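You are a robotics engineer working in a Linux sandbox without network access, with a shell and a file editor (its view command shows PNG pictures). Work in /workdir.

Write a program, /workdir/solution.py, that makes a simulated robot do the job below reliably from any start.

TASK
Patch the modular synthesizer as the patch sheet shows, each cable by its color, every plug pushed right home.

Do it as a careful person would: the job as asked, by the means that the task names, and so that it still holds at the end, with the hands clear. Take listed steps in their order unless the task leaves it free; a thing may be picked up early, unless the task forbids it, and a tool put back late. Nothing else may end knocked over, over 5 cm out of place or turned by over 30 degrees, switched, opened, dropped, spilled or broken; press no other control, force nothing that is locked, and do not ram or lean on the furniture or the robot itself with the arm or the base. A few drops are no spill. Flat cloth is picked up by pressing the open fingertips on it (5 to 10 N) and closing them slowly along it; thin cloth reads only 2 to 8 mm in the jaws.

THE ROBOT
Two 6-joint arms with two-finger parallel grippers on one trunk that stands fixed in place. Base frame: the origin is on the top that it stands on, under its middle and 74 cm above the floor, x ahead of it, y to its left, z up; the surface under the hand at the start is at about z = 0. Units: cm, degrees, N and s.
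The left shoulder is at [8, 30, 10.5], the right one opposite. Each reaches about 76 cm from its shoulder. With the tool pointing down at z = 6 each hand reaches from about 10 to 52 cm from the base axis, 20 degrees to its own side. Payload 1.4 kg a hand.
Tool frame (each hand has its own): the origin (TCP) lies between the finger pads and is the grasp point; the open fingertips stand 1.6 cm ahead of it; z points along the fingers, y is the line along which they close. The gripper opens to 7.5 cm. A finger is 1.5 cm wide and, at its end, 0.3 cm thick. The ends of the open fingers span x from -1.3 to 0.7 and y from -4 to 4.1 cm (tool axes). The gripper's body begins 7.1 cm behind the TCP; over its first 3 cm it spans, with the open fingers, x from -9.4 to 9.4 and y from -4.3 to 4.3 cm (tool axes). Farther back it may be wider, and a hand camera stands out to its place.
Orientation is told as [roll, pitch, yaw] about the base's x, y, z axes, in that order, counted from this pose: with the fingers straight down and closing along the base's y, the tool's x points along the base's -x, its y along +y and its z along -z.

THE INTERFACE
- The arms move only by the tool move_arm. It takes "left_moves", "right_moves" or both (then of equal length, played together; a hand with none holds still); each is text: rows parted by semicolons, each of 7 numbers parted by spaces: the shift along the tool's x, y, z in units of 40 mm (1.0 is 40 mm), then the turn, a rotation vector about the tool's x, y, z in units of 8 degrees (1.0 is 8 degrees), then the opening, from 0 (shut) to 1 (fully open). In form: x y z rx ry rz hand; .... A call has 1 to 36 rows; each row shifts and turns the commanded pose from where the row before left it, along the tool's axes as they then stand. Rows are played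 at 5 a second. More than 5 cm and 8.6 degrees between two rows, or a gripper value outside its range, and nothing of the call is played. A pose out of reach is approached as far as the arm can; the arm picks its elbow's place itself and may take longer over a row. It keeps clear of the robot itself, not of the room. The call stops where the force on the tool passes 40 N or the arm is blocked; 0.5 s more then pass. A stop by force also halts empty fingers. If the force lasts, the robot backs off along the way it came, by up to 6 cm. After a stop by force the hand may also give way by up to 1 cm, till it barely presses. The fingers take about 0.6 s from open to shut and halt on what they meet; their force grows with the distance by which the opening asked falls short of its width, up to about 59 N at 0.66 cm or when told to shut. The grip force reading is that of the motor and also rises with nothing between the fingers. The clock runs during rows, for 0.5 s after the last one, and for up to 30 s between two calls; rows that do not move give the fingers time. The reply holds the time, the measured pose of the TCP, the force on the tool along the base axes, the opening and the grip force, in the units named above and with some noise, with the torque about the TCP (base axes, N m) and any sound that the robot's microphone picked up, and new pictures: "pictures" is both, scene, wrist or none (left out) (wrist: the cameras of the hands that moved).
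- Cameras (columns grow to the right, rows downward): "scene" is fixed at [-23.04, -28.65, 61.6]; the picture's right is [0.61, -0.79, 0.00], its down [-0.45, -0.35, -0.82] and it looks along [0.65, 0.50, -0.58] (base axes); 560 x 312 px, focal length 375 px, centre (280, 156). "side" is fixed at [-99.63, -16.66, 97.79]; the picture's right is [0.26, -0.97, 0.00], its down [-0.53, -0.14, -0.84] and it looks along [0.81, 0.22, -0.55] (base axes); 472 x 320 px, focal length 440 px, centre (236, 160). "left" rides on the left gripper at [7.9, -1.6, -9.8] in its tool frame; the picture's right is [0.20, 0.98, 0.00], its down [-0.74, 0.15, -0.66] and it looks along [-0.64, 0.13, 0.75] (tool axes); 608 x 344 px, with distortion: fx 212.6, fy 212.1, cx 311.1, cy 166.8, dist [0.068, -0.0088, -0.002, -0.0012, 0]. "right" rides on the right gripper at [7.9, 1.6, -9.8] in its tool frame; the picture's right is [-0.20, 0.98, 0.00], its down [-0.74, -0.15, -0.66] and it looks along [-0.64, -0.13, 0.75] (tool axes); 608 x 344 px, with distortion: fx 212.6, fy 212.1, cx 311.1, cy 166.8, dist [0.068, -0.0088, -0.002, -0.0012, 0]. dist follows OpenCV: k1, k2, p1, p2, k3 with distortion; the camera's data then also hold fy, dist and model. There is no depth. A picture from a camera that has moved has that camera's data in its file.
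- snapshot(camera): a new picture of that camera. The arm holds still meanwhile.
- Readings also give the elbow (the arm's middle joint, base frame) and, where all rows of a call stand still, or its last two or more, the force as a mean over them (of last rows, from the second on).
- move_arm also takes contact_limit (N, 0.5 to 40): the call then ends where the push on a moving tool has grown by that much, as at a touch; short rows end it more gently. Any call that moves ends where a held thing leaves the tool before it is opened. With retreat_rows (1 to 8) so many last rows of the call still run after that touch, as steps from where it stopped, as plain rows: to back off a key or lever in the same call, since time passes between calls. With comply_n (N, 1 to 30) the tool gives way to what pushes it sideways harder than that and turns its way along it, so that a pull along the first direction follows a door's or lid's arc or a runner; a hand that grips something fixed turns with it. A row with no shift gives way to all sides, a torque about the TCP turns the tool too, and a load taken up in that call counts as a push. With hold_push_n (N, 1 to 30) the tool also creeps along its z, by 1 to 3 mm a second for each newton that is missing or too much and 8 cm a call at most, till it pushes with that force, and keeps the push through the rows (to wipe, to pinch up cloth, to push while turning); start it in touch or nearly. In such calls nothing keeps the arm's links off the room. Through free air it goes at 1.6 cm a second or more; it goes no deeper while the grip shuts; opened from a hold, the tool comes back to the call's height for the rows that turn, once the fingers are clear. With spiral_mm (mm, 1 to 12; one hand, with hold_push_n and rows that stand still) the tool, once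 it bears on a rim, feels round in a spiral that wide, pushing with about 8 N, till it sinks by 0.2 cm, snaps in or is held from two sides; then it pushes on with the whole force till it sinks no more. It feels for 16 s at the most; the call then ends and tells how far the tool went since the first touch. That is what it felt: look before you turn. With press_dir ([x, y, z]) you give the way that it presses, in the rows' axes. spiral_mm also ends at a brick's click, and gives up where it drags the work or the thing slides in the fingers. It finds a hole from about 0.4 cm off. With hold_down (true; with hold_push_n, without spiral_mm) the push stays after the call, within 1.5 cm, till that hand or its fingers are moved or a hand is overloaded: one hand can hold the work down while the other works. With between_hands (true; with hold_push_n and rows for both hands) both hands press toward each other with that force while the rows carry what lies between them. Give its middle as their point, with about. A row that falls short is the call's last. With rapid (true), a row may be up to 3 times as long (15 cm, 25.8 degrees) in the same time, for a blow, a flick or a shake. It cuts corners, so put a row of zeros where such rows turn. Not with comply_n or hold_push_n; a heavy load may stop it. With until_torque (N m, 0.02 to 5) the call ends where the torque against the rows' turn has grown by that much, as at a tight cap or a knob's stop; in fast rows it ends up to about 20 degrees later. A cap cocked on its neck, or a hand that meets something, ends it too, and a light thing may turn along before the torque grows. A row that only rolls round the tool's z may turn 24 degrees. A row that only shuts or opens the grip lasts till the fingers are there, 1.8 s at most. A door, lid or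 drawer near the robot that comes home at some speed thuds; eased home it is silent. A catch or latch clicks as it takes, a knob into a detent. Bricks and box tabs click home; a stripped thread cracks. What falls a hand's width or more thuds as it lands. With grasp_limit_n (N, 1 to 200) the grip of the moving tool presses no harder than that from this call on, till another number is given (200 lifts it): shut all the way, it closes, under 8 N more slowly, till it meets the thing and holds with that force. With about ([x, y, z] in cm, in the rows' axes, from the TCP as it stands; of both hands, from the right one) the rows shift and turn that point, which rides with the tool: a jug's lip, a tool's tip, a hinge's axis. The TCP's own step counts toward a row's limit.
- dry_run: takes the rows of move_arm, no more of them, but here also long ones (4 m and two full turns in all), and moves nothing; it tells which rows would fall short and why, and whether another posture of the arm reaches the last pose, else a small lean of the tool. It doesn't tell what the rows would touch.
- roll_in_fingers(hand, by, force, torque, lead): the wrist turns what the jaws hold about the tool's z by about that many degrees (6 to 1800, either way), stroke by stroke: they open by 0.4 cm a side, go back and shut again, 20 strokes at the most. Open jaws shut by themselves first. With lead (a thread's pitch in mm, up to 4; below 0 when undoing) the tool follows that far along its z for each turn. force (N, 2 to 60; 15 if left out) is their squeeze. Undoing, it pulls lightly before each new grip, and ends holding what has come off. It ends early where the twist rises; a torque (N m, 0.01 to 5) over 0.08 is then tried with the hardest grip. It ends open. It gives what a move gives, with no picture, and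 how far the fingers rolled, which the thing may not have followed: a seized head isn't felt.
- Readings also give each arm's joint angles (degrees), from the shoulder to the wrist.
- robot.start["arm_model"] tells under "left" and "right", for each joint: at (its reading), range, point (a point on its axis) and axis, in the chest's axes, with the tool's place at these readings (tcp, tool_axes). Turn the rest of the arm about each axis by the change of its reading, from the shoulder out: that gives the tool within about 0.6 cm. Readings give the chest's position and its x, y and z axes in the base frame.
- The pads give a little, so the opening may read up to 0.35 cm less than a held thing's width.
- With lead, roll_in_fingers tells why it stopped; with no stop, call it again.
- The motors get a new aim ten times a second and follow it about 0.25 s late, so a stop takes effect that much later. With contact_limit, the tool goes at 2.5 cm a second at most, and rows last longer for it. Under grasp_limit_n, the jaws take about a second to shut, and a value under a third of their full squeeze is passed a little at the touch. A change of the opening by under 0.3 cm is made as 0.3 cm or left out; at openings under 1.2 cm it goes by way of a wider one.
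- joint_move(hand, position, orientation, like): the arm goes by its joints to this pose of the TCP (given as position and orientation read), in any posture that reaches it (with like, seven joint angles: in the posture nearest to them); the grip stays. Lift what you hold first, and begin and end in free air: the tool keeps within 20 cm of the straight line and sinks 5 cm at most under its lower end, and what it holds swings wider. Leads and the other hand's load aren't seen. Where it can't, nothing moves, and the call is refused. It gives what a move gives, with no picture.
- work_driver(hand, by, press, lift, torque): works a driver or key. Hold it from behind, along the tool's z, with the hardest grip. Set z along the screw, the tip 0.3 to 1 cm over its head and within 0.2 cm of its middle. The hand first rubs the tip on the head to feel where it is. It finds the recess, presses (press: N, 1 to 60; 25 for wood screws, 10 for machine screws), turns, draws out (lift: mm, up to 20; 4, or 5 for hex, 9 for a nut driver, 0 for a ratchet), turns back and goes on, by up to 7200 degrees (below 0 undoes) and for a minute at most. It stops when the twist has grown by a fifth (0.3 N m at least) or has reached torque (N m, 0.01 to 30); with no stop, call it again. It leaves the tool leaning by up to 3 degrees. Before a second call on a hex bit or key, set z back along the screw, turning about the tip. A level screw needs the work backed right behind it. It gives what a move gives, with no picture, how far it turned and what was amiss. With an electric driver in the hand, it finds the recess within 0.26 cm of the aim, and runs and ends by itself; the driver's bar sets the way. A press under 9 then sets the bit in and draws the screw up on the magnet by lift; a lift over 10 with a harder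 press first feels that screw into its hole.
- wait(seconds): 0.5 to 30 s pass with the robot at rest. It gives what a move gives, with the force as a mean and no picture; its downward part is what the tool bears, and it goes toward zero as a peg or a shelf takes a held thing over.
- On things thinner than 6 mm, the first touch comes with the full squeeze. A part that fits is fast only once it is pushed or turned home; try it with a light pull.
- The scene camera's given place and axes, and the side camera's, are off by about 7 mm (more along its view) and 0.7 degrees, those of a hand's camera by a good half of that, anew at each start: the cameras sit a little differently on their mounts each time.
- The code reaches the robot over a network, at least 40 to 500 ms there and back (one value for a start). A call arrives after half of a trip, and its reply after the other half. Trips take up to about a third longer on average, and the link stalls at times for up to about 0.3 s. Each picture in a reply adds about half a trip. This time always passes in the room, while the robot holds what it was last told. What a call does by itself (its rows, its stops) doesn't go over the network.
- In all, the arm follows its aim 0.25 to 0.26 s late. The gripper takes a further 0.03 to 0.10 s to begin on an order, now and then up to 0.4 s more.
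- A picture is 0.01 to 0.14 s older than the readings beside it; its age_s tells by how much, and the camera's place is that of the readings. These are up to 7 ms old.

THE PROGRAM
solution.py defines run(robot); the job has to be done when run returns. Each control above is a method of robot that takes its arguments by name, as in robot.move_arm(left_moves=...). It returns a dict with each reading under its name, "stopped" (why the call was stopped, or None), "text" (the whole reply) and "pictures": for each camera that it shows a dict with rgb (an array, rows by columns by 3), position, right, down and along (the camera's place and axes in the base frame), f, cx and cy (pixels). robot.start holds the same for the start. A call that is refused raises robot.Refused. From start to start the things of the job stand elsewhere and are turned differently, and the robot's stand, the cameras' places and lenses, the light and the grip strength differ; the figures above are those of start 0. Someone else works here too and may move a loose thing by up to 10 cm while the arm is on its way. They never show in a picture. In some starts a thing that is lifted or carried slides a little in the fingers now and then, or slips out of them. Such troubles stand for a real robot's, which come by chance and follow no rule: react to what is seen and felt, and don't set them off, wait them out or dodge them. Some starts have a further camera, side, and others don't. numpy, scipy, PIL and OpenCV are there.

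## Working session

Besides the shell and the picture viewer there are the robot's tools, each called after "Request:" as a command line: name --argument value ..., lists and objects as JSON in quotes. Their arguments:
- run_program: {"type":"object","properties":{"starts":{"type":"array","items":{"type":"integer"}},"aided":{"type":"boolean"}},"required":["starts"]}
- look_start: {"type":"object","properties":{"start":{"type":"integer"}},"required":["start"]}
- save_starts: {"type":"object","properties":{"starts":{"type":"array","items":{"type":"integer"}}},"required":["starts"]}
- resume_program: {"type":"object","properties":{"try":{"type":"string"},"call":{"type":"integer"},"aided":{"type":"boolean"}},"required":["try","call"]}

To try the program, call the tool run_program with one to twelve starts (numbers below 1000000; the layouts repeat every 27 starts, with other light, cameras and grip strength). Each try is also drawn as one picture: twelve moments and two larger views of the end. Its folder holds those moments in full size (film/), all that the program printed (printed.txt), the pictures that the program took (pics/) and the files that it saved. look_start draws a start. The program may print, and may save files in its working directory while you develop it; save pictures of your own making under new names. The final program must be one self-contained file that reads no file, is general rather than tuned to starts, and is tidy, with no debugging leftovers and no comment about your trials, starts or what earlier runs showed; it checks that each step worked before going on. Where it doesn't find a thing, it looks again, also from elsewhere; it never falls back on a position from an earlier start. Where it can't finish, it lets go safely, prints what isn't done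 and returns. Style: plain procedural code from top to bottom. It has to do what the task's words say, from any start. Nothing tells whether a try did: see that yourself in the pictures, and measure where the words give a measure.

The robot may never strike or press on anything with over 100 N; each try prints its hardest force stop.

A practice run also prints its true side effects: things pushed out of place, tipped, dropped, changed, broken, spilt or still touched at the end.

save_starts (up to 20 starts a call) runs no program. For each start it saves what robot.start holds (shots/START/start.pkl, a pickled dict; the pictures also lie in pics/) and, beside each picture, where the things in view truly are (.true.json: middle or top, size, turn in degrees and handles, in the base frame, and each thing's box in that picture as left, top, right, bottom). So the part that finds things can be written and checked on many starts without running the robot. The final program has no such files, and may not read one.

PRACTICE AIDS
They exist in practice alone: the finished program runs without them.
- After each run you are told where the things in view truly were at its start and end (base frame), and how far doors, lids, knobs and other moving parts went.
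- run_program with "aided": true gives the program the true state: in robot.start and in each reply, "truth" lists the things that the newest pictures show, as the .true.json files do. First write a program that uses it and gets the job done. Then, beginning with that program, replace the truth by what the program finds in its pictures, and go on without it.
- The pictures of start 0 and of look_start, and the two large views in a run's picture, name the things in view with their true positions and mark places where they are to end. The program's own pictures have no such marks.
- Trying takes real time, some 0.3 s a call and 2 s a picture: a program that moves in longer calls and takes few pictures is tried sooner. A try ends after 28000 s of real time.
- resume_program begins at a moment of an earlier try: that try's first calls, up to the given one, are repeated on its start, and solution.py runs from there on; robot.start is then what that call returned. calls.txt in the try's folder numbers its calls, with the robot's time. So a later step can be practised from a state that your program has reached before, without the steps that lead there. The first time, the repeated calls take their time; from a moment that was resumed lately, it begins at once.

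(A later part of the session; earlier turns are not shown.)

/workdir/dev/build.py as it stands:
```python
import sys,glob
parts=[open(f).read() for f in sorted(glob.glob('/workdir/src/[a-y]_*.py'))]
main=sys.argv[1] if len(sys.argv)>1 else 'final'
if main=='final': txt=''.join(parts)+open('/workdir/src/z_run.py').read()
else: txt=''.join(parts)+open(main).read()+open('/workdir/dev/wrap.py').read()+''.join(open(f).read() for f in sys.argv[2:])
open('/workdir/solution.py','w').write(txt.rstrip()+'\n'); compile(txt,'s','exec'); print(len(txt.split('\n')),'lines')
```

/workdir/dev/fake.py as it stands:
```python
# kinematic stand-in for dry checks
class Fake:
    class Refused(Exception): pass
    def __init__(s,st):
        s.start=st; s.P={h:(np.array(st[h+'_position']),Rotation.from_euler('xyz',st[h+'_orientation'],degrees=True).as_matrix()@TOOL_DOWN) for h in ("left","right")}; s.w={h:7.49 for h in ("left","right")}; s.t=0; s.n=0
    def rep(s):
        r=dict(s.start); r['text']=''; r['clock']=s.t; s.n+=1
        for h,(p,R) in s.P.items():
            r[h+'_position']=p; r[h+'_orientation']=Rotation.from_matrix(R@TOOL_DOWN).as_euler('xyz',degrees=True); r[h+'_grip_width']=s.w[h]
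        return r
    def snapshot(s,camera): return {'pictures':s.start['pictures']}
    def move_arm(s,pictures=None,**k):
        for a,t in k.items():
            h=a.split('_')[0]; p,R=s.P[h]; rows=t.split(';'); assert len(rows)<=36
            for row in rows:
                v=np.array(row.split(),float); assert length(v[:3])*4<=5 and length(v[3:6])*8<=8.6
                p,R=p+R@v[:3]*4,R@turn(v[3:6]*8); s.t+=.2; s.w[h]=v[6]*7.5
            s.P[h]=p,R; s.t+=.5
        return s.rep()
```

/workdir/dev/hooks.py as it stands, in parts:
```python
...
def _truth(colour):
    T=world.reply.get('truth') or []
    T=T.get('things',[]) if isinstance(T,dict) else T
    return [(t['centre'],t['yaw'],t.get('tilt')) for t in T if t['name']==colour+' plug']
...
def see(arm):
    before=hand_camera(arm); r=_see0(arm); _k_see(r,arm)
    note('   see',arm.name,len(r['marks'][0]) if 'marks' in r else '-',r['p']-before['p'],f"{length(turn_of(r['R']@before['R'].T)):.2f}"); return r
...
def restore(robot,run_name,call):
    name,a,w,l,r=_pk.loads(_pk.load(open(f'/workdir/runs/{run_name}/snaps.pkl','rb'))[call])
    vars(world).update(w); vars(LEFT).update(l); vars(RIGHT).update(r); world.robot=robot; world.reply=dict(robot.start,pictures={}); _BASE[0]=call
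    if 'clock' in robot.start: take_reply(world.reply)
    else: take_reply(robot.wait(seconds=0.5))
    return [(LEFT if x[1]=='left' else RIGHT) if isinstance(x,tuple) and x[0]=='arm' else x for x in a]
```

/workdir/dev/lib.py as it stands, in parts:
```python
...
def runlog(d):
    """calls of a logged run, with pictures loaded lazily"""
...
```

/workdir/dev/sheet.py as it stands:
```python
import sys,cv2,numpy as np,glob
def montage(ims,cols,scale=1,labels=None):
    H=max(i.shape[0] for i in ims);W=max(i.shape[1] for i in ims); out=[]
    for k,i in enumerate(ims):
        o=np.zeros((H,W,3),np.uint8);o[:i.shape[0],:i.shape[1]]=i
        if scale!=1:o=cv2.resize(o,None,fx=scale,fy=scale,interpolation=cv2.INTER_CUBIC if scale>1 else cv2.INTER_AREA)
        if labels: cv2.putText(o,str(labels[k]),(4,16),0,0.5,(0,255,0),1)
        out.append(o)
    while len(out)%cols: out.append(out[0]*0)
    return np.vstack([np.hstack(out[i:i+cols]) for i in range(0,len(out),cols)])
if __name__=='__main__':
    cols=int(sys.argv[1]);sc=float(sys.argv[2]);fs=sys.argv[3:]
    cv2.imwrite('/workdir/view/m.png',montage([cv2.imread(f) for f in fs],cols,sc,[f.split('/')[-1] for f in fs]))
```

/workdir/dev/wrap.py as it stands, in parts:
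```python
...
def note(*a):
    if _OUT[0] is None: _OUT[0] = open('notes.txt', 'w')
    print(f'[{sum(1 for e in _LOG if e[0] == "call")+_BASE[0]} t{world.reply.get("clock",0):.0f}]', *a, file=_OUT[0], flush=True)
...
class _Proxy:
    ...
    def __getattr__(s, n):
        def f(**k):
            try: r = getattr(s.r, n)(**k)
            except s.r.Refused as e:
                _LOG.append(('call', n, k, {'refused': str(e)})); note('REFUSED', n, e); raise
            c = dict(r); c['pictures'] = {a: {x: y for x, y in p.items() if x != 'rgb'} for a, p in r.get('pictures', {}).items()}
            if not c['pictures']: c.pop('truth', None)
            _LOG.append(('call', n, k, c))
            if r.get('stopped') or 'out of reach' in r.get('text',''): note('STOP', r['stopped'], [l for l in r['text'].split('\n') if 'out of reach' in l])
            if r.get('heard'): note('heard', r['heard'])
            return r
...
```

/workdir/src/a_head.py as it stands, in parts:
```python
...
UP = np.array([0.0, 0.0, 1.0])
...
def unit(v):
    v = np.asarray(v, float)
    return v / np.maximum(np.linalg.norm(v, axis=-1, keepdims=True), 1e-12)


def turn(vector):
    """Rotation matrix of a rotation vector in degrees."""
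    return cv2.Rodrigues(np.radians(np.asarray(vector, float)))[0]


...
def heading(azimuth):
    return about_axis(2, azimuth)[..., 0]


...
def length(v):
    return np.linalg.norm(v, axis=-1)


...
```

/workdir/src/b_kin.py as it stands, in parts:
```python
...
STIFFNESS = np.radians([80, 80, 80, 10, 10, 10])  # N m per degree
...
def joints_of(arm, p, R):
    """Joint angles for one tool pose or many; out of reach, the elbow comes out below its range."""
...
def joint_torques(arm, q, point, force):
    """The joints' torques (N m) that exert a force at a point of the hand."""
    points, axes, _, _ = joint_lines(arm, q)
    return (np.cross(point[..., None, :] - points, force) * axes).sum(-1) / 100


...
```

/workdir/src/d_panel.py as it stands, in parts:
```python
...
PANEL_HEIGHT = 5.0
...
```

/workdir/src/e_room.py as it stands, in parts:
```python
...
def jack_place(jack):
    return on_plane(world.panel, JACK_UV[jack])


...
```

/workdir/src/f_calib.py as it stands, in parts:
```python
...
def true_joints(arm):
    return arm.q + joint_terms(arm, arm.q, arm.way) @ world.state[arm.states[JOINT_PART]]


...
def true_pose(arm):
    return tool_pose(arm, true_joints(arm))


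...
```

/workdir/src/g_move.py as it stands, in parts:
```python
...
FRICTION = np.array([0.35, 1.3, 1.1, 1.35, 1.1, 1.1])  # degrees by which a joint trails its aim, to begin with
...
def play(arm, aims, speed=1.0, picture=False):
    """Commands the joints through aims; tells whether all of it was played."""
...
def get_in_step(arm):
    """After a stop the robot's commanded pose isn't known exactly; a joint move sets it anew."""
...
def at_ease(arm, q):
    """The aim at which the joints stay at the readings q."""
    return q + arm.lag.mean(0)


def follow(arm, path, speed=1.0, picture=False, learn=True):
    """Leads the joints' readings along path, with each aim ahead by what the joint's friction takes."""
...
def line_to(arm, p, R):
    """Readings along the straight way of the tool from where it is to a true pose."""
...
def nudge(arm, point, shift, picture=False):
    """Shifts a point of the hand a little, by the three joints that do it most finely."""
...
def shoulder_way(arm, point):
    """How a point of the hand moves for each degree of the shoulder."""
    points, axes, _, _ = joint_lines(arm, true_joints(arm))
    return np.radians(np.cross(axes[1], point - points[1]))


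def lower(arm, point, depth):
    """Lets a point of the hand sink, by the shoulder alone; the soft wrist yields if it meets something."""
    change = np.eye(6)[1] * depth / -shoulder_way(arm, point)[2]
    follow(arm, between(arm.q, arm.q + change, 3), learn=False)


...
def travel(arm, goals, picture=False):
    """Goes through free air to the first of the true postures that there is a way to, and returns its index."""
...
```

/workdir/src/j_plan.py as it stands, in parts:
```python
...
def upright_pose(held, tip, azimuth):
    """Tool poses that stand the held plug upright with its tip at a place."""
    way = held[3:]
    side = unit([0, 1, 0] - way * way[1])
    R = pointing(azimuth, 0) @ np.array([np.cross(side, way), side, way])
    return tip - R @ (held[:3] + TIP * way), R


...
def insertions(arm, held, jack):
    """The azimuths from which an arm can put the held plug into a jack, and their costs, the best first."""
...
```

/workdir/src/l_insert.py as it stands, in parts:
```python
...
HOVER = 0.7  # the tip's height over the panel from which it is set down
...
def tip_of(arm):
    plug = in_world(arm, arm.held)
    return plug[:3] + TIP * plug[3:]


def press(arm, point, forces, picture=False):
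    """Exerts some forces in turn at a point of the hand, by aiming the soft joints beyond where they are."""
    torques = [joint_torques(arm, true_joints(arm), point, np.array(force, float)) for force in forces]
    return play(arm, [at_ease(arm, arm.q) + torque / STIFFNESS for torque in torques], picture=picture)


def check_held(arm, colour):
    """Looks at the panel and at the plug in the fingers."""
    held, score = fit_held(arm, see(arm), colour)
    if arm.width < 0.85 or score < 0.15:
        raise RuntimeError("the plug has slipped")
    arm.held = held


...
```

```bash
cd /workdir && python3 - <<'E'
p='dev/wrap.py'; s=open(p).read()
s=s.replace("            if not c['pictures']: c.pop('truth', None)\n","            if 'truth' in c: c['truth'] = [{x: t.get(x) for x in ('name', 'centre', 'yaw', 'tilt')} for t in c['truth'] if 'plug' in t['name'] or 'synth' in t['name']]\n            c['text'] = c.get('text', '')[:0]\n")
open(p,'w').write(s)
E
cd dev; python3 - <<'E'
from lib import *
L=runlog('025'); n=12
for e in L:
    if e[0]=='call':
        n+=1
        if 17<n<29: r=e[3]; print(n,r['left_position'],r['left_orientation'],r['left_joint angles'],r['left_grip_force'],r['left_grip_width'],r['left_contact_force'])
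print([e[3]['truth'][1] for e in L if e[0]=='call' and 'truth' in e[3]][0])
E
```

```text
18 [43.87, 18.38, 10.62] [-1.3, -59.1, -14.8] [17.3, -8.7, 0.0, 135.4, -5.9, 90.8, 1.3] 58.8 1.05 [-0.4, 0.5, -0.1]
19 [43.85, 18.35, 10.56] [-1.3, -59.1, -14.9] [17.3, -8.6, 0.0, 135.5, -6.0, 90.8, 1.3] 58.9 1.05 [-5.1, 1.7, 1.4]
20 [43.87, 18.35, 10.54] [-1.3, -59.1, -14.8] [17.3, -8.5, 0.0, 135.5, -6.1, 90.8, 1.3] 59.3 1.05 [-4.9, 1.4, 2.2]
21 [44.14, 18.3, 10.53] [-1.3, -59.1, -14.8] [17.2, -7.9, 0.0, 135.0, -6.3, 90.8, 1.2] 58.9 1.05 [-4.2, 1.5, 1.7]
22 [44.17, 18.23, 10.48] [-1.4, -59.1, -14.8] [17.3, -7.7, 0.0, 135.0, -6.5, 90.7, 1.3] 58.9 1.05 [-6.3, 1.1, 2.1]
23 [44.34, 18.12, 10.46] [-1.5, -59.1, -14.8] [17.3, -7.3, 0.0, 134.7, -6.5, 90.6, 1.3] 59.0 1.05 [-6.5, 1.4, 1.9]
24 [44.36, 18.15, 10.46] [-1.5, -59.1, -14.8] [17.2, -7.2, 0.0, 134.7, -6.5, 90.6, 1.2] 59.4 1.05 [-6.8, 1.8, 2.0]
25 [44.53, 18.08, 10.43] [-1.5, -59.0, -14.8] [17.3, -6.7, 0.0, 134.2, -6.6, 90.6, 1.2] 59.0 1.05 [-6.9, 2.0, 2.4]
26 [44.67, 18.07, 10.44] [-1.5, -59.0, -14.8] [17.2, -6.4, 0.0, 134.0, -6.6, 90.6, 1.2] 58.9 1.05 [-7.1, 0.9, 2.1]
27 [44.78, 18.05, 10.43] [-1.5, -59.0, -14.8] [17.2, -6.2, 0.0, 133.8, -6.6, 90.5, 1.2] 58.7 1.05 [-6.5, 2.5, 2.7]
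28 [44.73, 18.06, 10.44] [-1.7, -58.9, -14.7] [17.2, -6.3, 0.0, 133.8, -6.4, 90.5, 1.3] 59.5 1.05 [-0.9, -0.5, 2.5]
{'name': 'yellow plug', 'centre': [37.7, 21.9, 1.3], 'size': [1.2, 1.2, 5.1], 'yaw': 138.0, 'tilt': 61, 'foot_top_z': [-0.5, 3.2]}
```

```bash
cd /workdir && cat > dev/x4.py <<'E'
def T(): return max(_truth('yellow'),key=lambda t:t[0][2])
def run(robot):
    arm,colour,jack=restore(robot,'024_start5',12)
    place = jack_place(jack)
    azimuths = insertions(arm, arm.held, jack)[0]
    azimuth = azimuths[travel(arm, joints_of(arm, *upright_pose(arm.held, place + UP * 4.5, azimuths)), picture=True)]
    check_held(arm, colour)
    d,e=heading(azimuth),heading(azimuth+90)
    def hover(target):
        follow(arm, line_to(arm, *upright_pose(arm.held, target + UP * HOVER, azimuth)), speed=0.3,picture=True); see(arm)
        for k in range(5):
            tip = tip_of(arm); fall = shoulder_way(arm, tip); miss = target + fall * HOVER / fall[2] - tip
            if length((miss - fall * miss[2] / fall[2])) > 0.05 or abs(miss[2]) > 0.3: nudge(arm, tip, miss)
    def rel(): t=tip_of(arm)-place; return np.array([t@d,t@e,t[2]])
    for k in range(3):
        hover(place-0.2*d+0.05*e); note('EXP',k,'hover',rel(),T())
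        for j in range(3): lower(arm, tip_of(arm), 0.55); note('   s down',rel(),T())
        t0=tip_of(arm); p0,R0=true_pose(arm); q0=arm.q.copy(); qt=true_joints(arm); base=at_ease(arm,q0)
        def aim(F): return joint_torques(arm,qt,t0,F)/STIFFNESS
        J2=np.eye(6)[1]
        if k==0:
            for f in (2,4,6,8,10,12):
                play(arm,[base+J2*(1.3+0.6)+aim(-f*UP)]*2); note('   F',f,rel(),T())
        if k==1:
            for f in (3,5,7,9):
                D=np.array([.3,1.3,-1.1,0.8,.8,.8])
                play(arm,[base+J2*0.6+aim(-f*UP)+D*s for s in (1,-1,1,-1,1,-1,0)]); note('   F dither',f,rel(),T())
        if k==2:
            for f in (3,5,7):
              for a in (4,-4,0):
                Q=turn(a*UP); q1=joints_of(arm,t0+Q@(p0-t0),Q@R0)-qt
                play(arm,[base+J2*1.9+q1+FRICTION*np.sign(q1)*(np.abs(q1)>1)+aim(-f*UP)]*2); note('   F twist',f,a,rel(),T())
        press(arm,tip_of(arm),[(0,0,0)],picture=True); see(arm); note('   end',rel(),T()); get_in_step(arm)
        for j in range(4): lower(arm, tip_of(arm), -0.4); note('   s up',rel(),T())
E
python3 dev/build.py dev/x4.py dev/hooks.py
```

```text
1438 lines
```

Request:
resume_program --try "024_start5" --call 12 --aided true

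```text
start 5: the program ran to its end; ended at 144 s after 56 calls; force stops 0; side effects: md yellow b is still touched; picture: runs/026_start5/film.png
truly, at the start (base frame, cm): yellow patch cable middle [31.2, 25.2, 0.3]; yellow plug middle [20.1, 22.3, 0.6], turned -58.0 degrees; yellow plug middle [22.1, 19.1, 0.6], turned -58.0 degrees; red patch cable middle [36.6, 43.5, 0.3]; red plug middle [25.3, 43.8, 0.6], turned -82.0 degrees; red plug middle [25.8, 40.0, 0.6], turned -82.0 degrees; green patch cable middle [46.0, 23.5, 0.3]; green plug middle [33.6, 24.9, 0.6], turned -95.0 degrees; green plug middle [33.3, 21.1, 0.6], turned -95.0 degrees; blue patch cable middle [52.5, -29.5, 0.3]; blue plug middle [41.4, -32.0, 0.6], turned -67.0 degrees; blue plug middle [42.9, -35.5, 0.6], turned -67.0 degrees; white patch cable middle [36.1, -17.3, 0.3]; white plug middle [25.7, -12.7, 0.6], turned -80.0 degrees; white plug middle [26.4, -16.4, 0.6], turned -80.0 degrees; modular synthesizer middle [49.9, 1.1, 3.2], turned -91.0 degrees
truly, at the end (base frame, cm): yellow patch cable middle [49.9, 18.0, 7.9]; yellow plug middle [37.7, 21.9, 1.3], turned 138.0 degrees; yellow plug middle [46.1, 18.2, 7.0], turned -119.0 degrees; red patch cable middle [36.6, 43.5, 0.3]; red plug middle [25.3, 43.8, 0.6], turned -82.0 degrees; red plug middle [25.8, 40.0, 0.6], turned -82.0 degrees; green patch cable middle [46.4, 23.1, 1.0]; green plug middle [35.1, 20.0, 1.1], turned -77.0 degrees; blue patch cable middle [52.5, -29.5, 0.3]; blue plug middle [41.4, -32.0, 0.6], turned -67.0 degrees; blue plug middle [42.9, -35.5, 0.6], turned -67.0 degrees; white patch cable middle [36.1, -17.3, 0.3]; white plug middle [25.7, -12.7, 0.6], turned -80.0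 degrees; white plug middle [26.4, -16.4, 0.6], turned -80.0 degrees; modular synthesizer middle [49.9, 1.1, 3.2], turned -91.0 degrees; patch sheet middle [66.4, 0.0, 13.3], turned -90.0 degrees
cpu 2 calls 56
```

```bash
cd /workdir && grep -E "EXP|   s |   F |   end|>>|take|STOP|rror" runs/026_start5/notes.txt | cut -c1-200
```

```text
[18 t56] EXP 0 hover [-0.1   0.05  0.73] ([46.2, 18.3, 8.2], -117.0, 1)
[19 t58]    s down [-0.14  0.08  0.35] ([46.2, 18.3, 7.9], -117.0, 1)
[20 t60]    s down [-0.18  0.13  0.03] ([46.1, 18.3, 7.5], -117.0, 2)
[21 t62]    s down [-0.18  0.18 -0.01] ([46.1, 18.3, 7.5], -117.0, 2)
[22 t63]    F 2 [-0.25  0.12 -0.17] ([46.1, 18.3, 7.5], -117.0, 2)
[23 t64]    F 4 [-0.27  0.05 -0.23] ([46.2, 18.3, 7.5], -117.0, 2)
[24 t66]    F 6 [-0.32  0.1  -0.31] ([46.2, 18.3, 7.5], -117.0, 2)
[25 t67]    F 8 [-0.36  0.03 -0.35] ([46.2, 18.3, 7.5], -117.0, 2)
[26 t68]    F 10 [-0.48  0.   -0.48] ([46.2, 18.3, 7.5], -117.0, 2)
[27 t69]    F 12 [-0.57 -0.06 -0.57] ([46.2, 18.3, 7.5], -117.0, 2)
[28 t71]    end [-0.12  0.1   0.06] ([46.2, 18.3, 7.5], -117.0, 2)
[29 t73]    s up [-0.04  0.12  0.46] ([46.2, 18.3, 7.8], -117.0, 2)
[30 t75]    s up [0.   0.11 0.94] ([46.2, 18.3, 8.3], -117.0, 1)
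[31 t77]    s up [0.03 0.09 1.45] ([46.2, 18.2, 8.9], -117.0, 0)
[32 t79]    s up [0.08 0.14 1.95] ([46.2, 18.2, 9.4], -117.0, 0)
[33 t81] EXP 1 hover [-0.08  0.01  0.95] ([46.1, 18.2, 8.4], -118.0, 1)
[34 t84]    s down [-0.14 -0.02  0.39] ([46.1, 18.2, 7.9], -118.0, 2)
[35 t86]    s down [-0.2  -0.04 -0.03] ([46.1, 18.2, 7.5], -118.0, 2)
[36 t88]    s down [-0.23 -0.02 -0.11] ([46.1, 18.2, 7.4], -118.0, 3)
[37 t90]    F dither 3 [-0.36 -0.14 -0.34] ([46.0, 18.2, 7.3], -118.0, 3)
[38 t92]    F dither 5 [-0.39 -0.15 -0.44] ([46.0, 18.2, 7.2], -118.0, 3)
[39 t94]    F dither 7 [-0.46 -0.17 -0.59] ([46.0, 18.2, 7.2], -118.0, 3)
[40 t96]    F dither 9 [-0.55 -0.2  -0.74] ([46.0, 18.2, 7.1], -118.0, 3)
[41 t98]    end [-0.26 -0.03 -0.41] ([46.0, 18.2, 7.1], -118.0, 3)
[42 t100]    s up [-0.25 -0.06 -0.3 ] ([46.0, 18.2, 7.1], -118.0, 3)
[43 t102]    s up [-0.25 -0.05 -0.28] ([46.0, 18.2, 7.1], -118.0, 3)
[44 t104]    s up [-0.26 -0.06 -0.27] ([46.0, 18.2, 7.1], -118.0, 3)
[45 t106]    s up [-0.27 -0.05 -0.26] ([46.0, 18.2, 7.1], -118.0, 3)
[51 t116] EXP 2 hover [-0.09  0.07  0.74] ([46.2, 18.3, 8.2], -117.0, 1)
[52 t118]    s down [-0.15  0.03  0.25] ([46.1, 18.3, 7.8], -117.0, 2)
[53 t120]    s down [-0.16  0.07  0.01] ([46.1, 18.3, 7.5], -117.0, 2)
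[54 t122]    s down [-0.17  0.12 -0.02] ([46.1, 18.3, 7.5], -118.0, 2)
[55 t124]    F twist 3 4 [-0.26 -0.07 -0.2 ] ([46.1, 18.3, 7.5], -114.0, 2)
[56 t125]    F twist 3 -4 [-0.23  0.14 -0.2 ] ([46.1, 18.3, 7.5], -121.0, 2)
[57 t126]    F twist 3 0 [-0.19 -0.07 -0.21] ([46.2, 18.2, 7.5], -119.0, 3)
[58 t128]    F twist 5 4 [-0.23 -0.18 -0.3 ] ([46.2, 18.2, 7.5], -114.0, 3)
[59 t129]    F twist 5 -4 [-0.32  0.01 -0.62] ([46.1, 18.1, 7.1], -121.0, 5)
[60 t130]    F twist 5 0 [-0.32 -0.2  -0.68] ([46.1, 18.1, 7.1], -119.0, 5)
[61 t132]    F twist 7 4 [-0.37 -0.26 -0.77] ([46.1, 18.2, 7.1], -114.0, 5)
[62 t133]    F twist 7 -4 [-0.38 -0.05 -0.81] ([46.1, 18.1, 7.0], -121.0, 5)
[63 t135]    F twist 7 0 [-0.39 -0.26 -0.81] ([46.1, 18.2, 7.0], -119.0, 5)
[64 t136]    end [-0.2   0.   -0.49] ([46.1, 18.2, 7.0], -119.0, 5)
[65 t138]    s up [-0.19  0.12 -0.41] ([46.1, 18.2, 7.0], -119.0, 5)
[66 t140]    s up [-0.19  0.11 -0.4 ] ([46.1, 18.2, 7.0], -119.0, 5)
[67 t142]    s up [-0.2   0.11 -0.4 ] ([46.1, 18.2, 7.0], -119.0, 5)
[68 t144]    s up [-0.2  0.1 -0.4] ([46.1, 18.2, 7.0], -119.0, 5)
```

```bash
cd /workdir
cat > dev/x4.py <<'E'
def T(): return max(_truth('yellow'),key=lambda t:t[0][2])
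def run(robot):
    arm,colour,jack=restore(robot,'024_start5',12)
    place = jack_place(jack)
    azimuths = insertions(arm, arm.held, jack)[0]
    azimuth = azimuths[travel(arm, joints_of(arm, *upright_pose(arm.held, place + UP * 4.5, azimuths)), picture=True)]
    check_held(arm, colour)
    d,e=heading(azimuth),heading(azimuth+90)
    def hover(target):
        follow(arm, line_to(arm, *upright_pose(arm.held, target + UP * HOVER, azimuth)), speed=0.3,picture=True); see(arm)
        for k in range(3):
            tip = tip_of(arm); fall = shoulder_way(arm, tip); miss = target + fall * HOVER / fall[2] - tip
            if length((miss - fall * miss[2] / fall[2])) > 0.07 or abs(miss[2]) > 0.3: nudge(arm, tip, miss)
    def rel(): t=tip_of(arm)-place; return np.array([t@d,t@e,t[2]])
    for k,(al,ac) in enumerate(((0.7,0),(-0.22,0.25),(-0.22,-0.25),(-0.1,0.1),(-0.35,0.1))):
        hover(place+al*d+ac*e); note('EXP',k,'hover',rel(),T(),arm.lag.ravel())
        t0=tip_of(arm); q0=arm.q.copy(); qt=true_joints(arm); base=at_ease(arm,q0); J=np.eye(6)
        def aim(F): return joint_torques(arm,qt,t0,F)/STIFFNESS
        down=J[1]*(np.ptp(arm.lag[:,1])/2+(t0[2]-PANEL_HEIGHT+0.4)/-shoulder_way(arm,t0)[2])
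        t=unit(np.cross(UP,t0-arm.base)); per=np.radians(length((t0-arm.base)[:2]))
        play(arm,[base+down*s+aim(-0.7*UP) for s in (.6,.8,1,1)]); note('   s down',rel(),T())
        play(arm,[base+down+aim(-2.5*UP)]*2); note('   s load',rel(),T())
        for a in (0.2,-0.3,0.45,-0.6,0.75,-0.9,0.3):
            play(arm,[base+down+aim(-2.5*UP+np.sign(a)*t)+J[0]*(np.sign(a)*np.ptp(arm.lag[:,0])/2+a/per)]*2); note('   F',a,rel(),T())
        play(arm,[base+down+aim(-f*UP) for f in (2.5,5,6,6,6)]); note('   s 6N',rel(),T())
        press(arm,tip_of(arm),[(0,0,0)],picture=True); see(arm); note('   end',rel(),T()); get_in_step(arm)
        press(arm,tip_of(arm),[(0,0,4)]*2+[(0,0,0)]) if rel()[2]<-0.2 else 0
        lower(arm, tip_of(arm), -1.5); note('   s up',rel(),T())
E
python3 dev/build.py dev/x4.py dev/hooks.py
```

```text
1432 lines
```

Request:
resume_program --try "024_start5" --call 12 --aided true

```text
start 5: the program ran to its end; ended at 162 s after 78 calls; force stops 0; side effects: md yellow b is still touched; picture: runs/027_start5/film.png
truly, at the start (base frame, cm): yellow patch cable middle [31.2, 25.2, 0.3]; yellow plug middle [20.1, 22.3, 0.6], turned -58.0 degrees; yellow plug middle [22.1, 19.1, 0.6], turned -58.0 degrees; red patch cable middle [36.6, 43.5, 0.3]; red plug middle [25.3, 43.8, 0.6], turned -82.0 degrees; red plug middle [25.8, 40.0, 0.6], turned -82.0 degrees; green patch cable middle [46.0, 23.5, 0.3]; green plug middle [33.6, 24.9, 0.6], turned -95.0 degrees; green plug middle [33.3, 21.1, 0.6], turned -95.0 degrees; blue patch cable middle [52.5, -29.5, 0.3]; blue plug middle [41.4, -32.0, 0.6], turned -67.0 degrees; blue plug middle [42.9, -35.5, 0.6], turned -67.0 degrees; white patch cable middle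 [36.1, -17.3, 0.3]; white plug middle [25.7, -12.7, 0.6], turned -80.0 degrees; white plug middle [26.4, -16.4, 0.6], turned -80.0 degrees; modular synthesizer middle [49.9, 1.1, 3.2], turned -91.0 degrees
truly, at the end (base frame, cm): yellow patch cable middle [50.1, 18.1, 8.3]; yellow plug middle [37.9, 21.9, 1.3], turned 142.0 degrees; yellow plug middle [46.3, 18.1, 8.7], turned -118.0 degrees; red patch cable middle [36.6, 43.5, 0.3]; red plug middle [25.3, 43.8, 0.6], turned -82.0 degrees; red plug middle [25.8, 40.0, 0.6], turned -82.0 degrees; green patch cable middle [46.4, 23.0, 1.0]; green plug middle [35.1, 19.9, 1.1], turned -78.0 degrees; blue patch cable middle [52.5, -29.5, 0.3]; blue plug middle [41.4, -32.0, 0.6], turned -67.0 degrees; blue plug middle [42.9, -35.5, 0.6], turned -67.0 degrees; white patch cable middle [36.1, -17.3, 0.3]; white plug middle [25.7, -12.7, 0.6], turned -80.0 degrees; white plug middle [26.4, -16.4, 0.6], turned -80.0 degrees; modular synthesizer middle [49.9, 1.1, 3.2], turned -91.0 degrees; patch sheet middle [66.4, 0.0, 13.3], turned -90.0 degrees
cpu 2 calls 78
```

```bash
cd /workdir && grep -E "EXP|   s |   F |   end|>>|take|STOP|rror" runs/027_start5/notes.txt | cut -d' ' -f3- | cut -c1-200
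```

```text
EXP 0 hover [ 0.78 -0.03  0.53] ([47.1, 18.0, 8.0], -117.0, 1) [-0.42 -1.63 -1.29 -1.49 -1.03 -1.19  0.31  1.07  0.88  1.44  0.78  0.95]
   s down [ 0.7  -0.04 -0.09] ([47.1, 18.0, 7.6], -117.0, 2)
   s load [ 0.67 -0.05 -0.16] ([47.1, 18.0, 7.6], -117.0, 2)
   F 0.2 [ 0.63  0.2  -0.17] ([47.1, 18.0, 7.6], -117.0, 2)
   F -0.3 [ 0.69 -0.3  -0.16] ([47.1, 18.0, 7.6], -117.0, 2)
   F 0.45 [ 0.66  0.25 -0.16] ([47.1, 17.9, 7.6], -117.0, 2)
   F -0.6 [ 0.7  -0.44 -0.16] ([47.1, 17.8, 7.6], -117.0, 2)
   F 0.75 [ 0.7   0.5  -0.15] ([47.2, 18.2, 7.6], -117.0, 2)
   F -0.9 [ 0.79 -0.75 -0.15] ([47.0, 17.4, 7.6], -118.0, 2)
   F 0.3 [ 0.75  0.08 -0.15] ([47.1, 17.8, 7.6], -118.0, 2)
   s 6N [ 0.7  -0.23 -0.27] ([47.1, 17.8, 7.6], -118.0, 2)
   end [ 0.93 -0.09  0.07] ([47.1, 17.8, 7.6], -118.0, 2)
   s up [ 1.12 -0.08  1.79] ([47.2, 17.7, 9.3], -118.0, 1)
EXP 1 hover [-0.16  0.3   0.72] ([46.2, 18.6, 8.2], -117.0, 1) [-0.42 -1.45 -1.29 -1.64 -1.17 -1.19  0.43  1.19  0.94  1.39  0.99  0.92]
   s down [-0.28  0.28 -0.14] ([46.2, 18.6, 7.6], -117.0, 3)
   s load [-0.3   0.28 -0.16] ([46.2, 18.6, 7.6], -117.0, 3)
   F 0.2 [-0.34  0.53 -0.18] ([46.2, 18.6, 7.6], -117.0, 3)
   F -0.3 [-0.29  0.01 -0.17] ([46.2, 18.6, 7.6], -117.0, 3)
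   F 0.45 [-0.33  0.54 -0.18] ([46.2, 18.6, 7.6], -117.0, 3)
   F -0.6 [-0.26 -0.03 -0.17] ([46.2, 18.5, 7.6], -117.0, 3)
   F 0.75 [-0.26  0.81 -0.16] ([46.3, 18.8, 7.6], -117.0, 3)
   F -0.9 [-0.17 -0.17 -0.14] ([46.2, 18.4, 7.6], -117.0, 3)
   F 0.3 [-0.23  0.43 -0.19] ([46.3, 18.4, 7.6], -118.0, 3)
   s 6N [-0.28  0.18 -0.29] ([46.3, 18.4, 7.6], -118.0, 3)
   end [-0.16  0.32  0.08] ([46.3, 18.4, 7.6], -118.0, 3)
   s up [0.02 0.3  1.57] ([46.4, 18.4, 9.0], -118.0, 1)
EXP 2 hover [-0.14 -0.27  0.73] ([46.1, 17.9, 8.2], -118.0, 2) [-0.48 -1.45 -1.29 -1.64 -1.1  -1.18  0.43  1.15  1.02  1.39  0.99  0.92]
   s down [-0.24 -0.2  -0.11] ([46.0, 17.9, 7.5], -118.0, 3)
   s load [-0.26 -0.26 -0.17] ([46.1, 17.9, 7.5], -118.0, 3)
   F 0.2 [-0.28 -0.01 -0.17] ([46.1, 17.9, 7.5], -118.0, 3)
   F -0.3 [-0.24 -0.52 -0.13] ([46.1, 17.9, 7.5], -118.0, 3)
   F 0.45 [-0.27 -0.01 -0.17] ([46.1, 17.9, 7.5], -118.0, 3)
   F -0.6 [-0.23 -0.58 -0.15] ([46.1, 17.9, 7.5], -117.0, 3)
   F 0.75 [-0.28  0.29 -0.25] ([46.2, 18.2, 7.4], -117.0, 5)
   F -0.9 [-0.26 -0.38 -0.35] ([46.1, 18.1, 7.3], -117.0, 6)
   F 0.3 [-0.32  0.19 -0.43] ([46.1, 18.1, 7.3], -117.0, 6)
   s 6N [-0.36 -0.15 -0.61] ([46.1, 18.1, 7.2], -117.0, 6)
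   end [-0.22 -0.03 -0.32] ([46.1, 18.1, 7.2], -117.0, 6)
   s up [-0.03 -0.01  1.37] ([46.2, 18.1, 8.8], -117.0, 3)
EXP 3 hover [-0.01  0.05  0.65] ([46.3, 18.3, 8.2], -117.0, 4) [-0.48 -1.45 -1.29 -1.84 -1.29 -1.18  0.48  1.23  1.02  1.39  1.07  1.1 ]
   s down [-0.13  0.05 -0.14] ([46.3, 18.3, 7.5], -117.0, 5)
   s load [-0.17 -0.01 -0.18] ([46.3, 18.3, 7.5], -117.0, 5)
   F 0.2 [-0.18  0.23 -0.21] ([46.3, 18.3, 7.5], -117.0, 5)
   F -0.3 [-0.22 -0.42 -0.5 ] ([46.2, 18.1, 7.2], -118.0, 7)
   F 0.45 [-0.22  0.14 -0.51] ([46.2, 18.1, 7.2], -118.0, 7)
   F -0.6 [-0.2  -0.41 -0.5 ] ([46.2, 18.1, 7.2], -118.0, 7)
   F 0.75 [-0.27  0.17 -0.5 ] ([46.2, 18.2, 7.2], -118.0, 7)
   F -0.9 [-0.2  -0.46 -0.49] ([46.2, 18.1, 7.2], -117.0, 7)
   F 0.3 [-0.22  0.15 -0.52] ([46.2, 18.1, 7.2], -118.0, 7)
   s 6N [-0.3  -0.12 -0.62] ([46.2, 18.1, 7.2], -118.0, 7)
   end [-0.14 -0.04 -0.31] ([46.2, 18.1, 7.2], -118.0, 7)
   s up [ 0.07 -0.06  1.28] ([46.3, 18.1, 8.8], -118.0, 5)
EXP 4 hover [-0.28  0.15  0.66] ([46.0, 18.4, 8.2], -117.0, 6) [-0.48 -1.46 -1.29 -1.98 -1.2  -1.18  0.6   1.14  1.37  1.04  1.34  1.1 ]
   s down [-0.38  0.08 -0.16] ([46.0, 18.4, 7.5], -117.0, 7)
   s load [-0.42  0.08 -0.2 ] ([46.0, 18.4, 7.5], -117.0, 7)
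   F 0.2 [-0.42  0.32 -0.22] ([46.0, 18.4, 7.5], -117.0, 7)
   F -0.3 [-0.4  -0.2  -0.19] ([46.0, 18.4, 7.5], -117.0, 7)
   F 0.45 [-0.44  0.33 -0.22] ([46.0, 18.4, 7.5], -118.0, 7)
   F -0.6 [-0.3  -0.52 -0.27] ([46.0, 18.1, 7.5], -118.0, 7)
   F 0.75 [-0.33  0.22 -0.29] ([46.1, 18.2, 7.4], -118.0, 7)
   F -0.9 [-0.27 -0.49 -0.3 ] ([46.1, 18.1, 7.4], -117.0, 7)
   F 0.3 [-0.29  0.2  -0.34] ([46.1, 18.2, 7.4], -118.0, 7)
   s 6N [-0.33 -0.18 -0.62] ([46.2, 18.1, 7.2], -118.0, 7)
   end [-0.18 -0.02 -0.29] ([46.2, 18.1, 7.2], -118.0, 7)
   s up [0.03 0.02 1.25] ([46.3, 18.1, 8.7], -118.0, 5)
```

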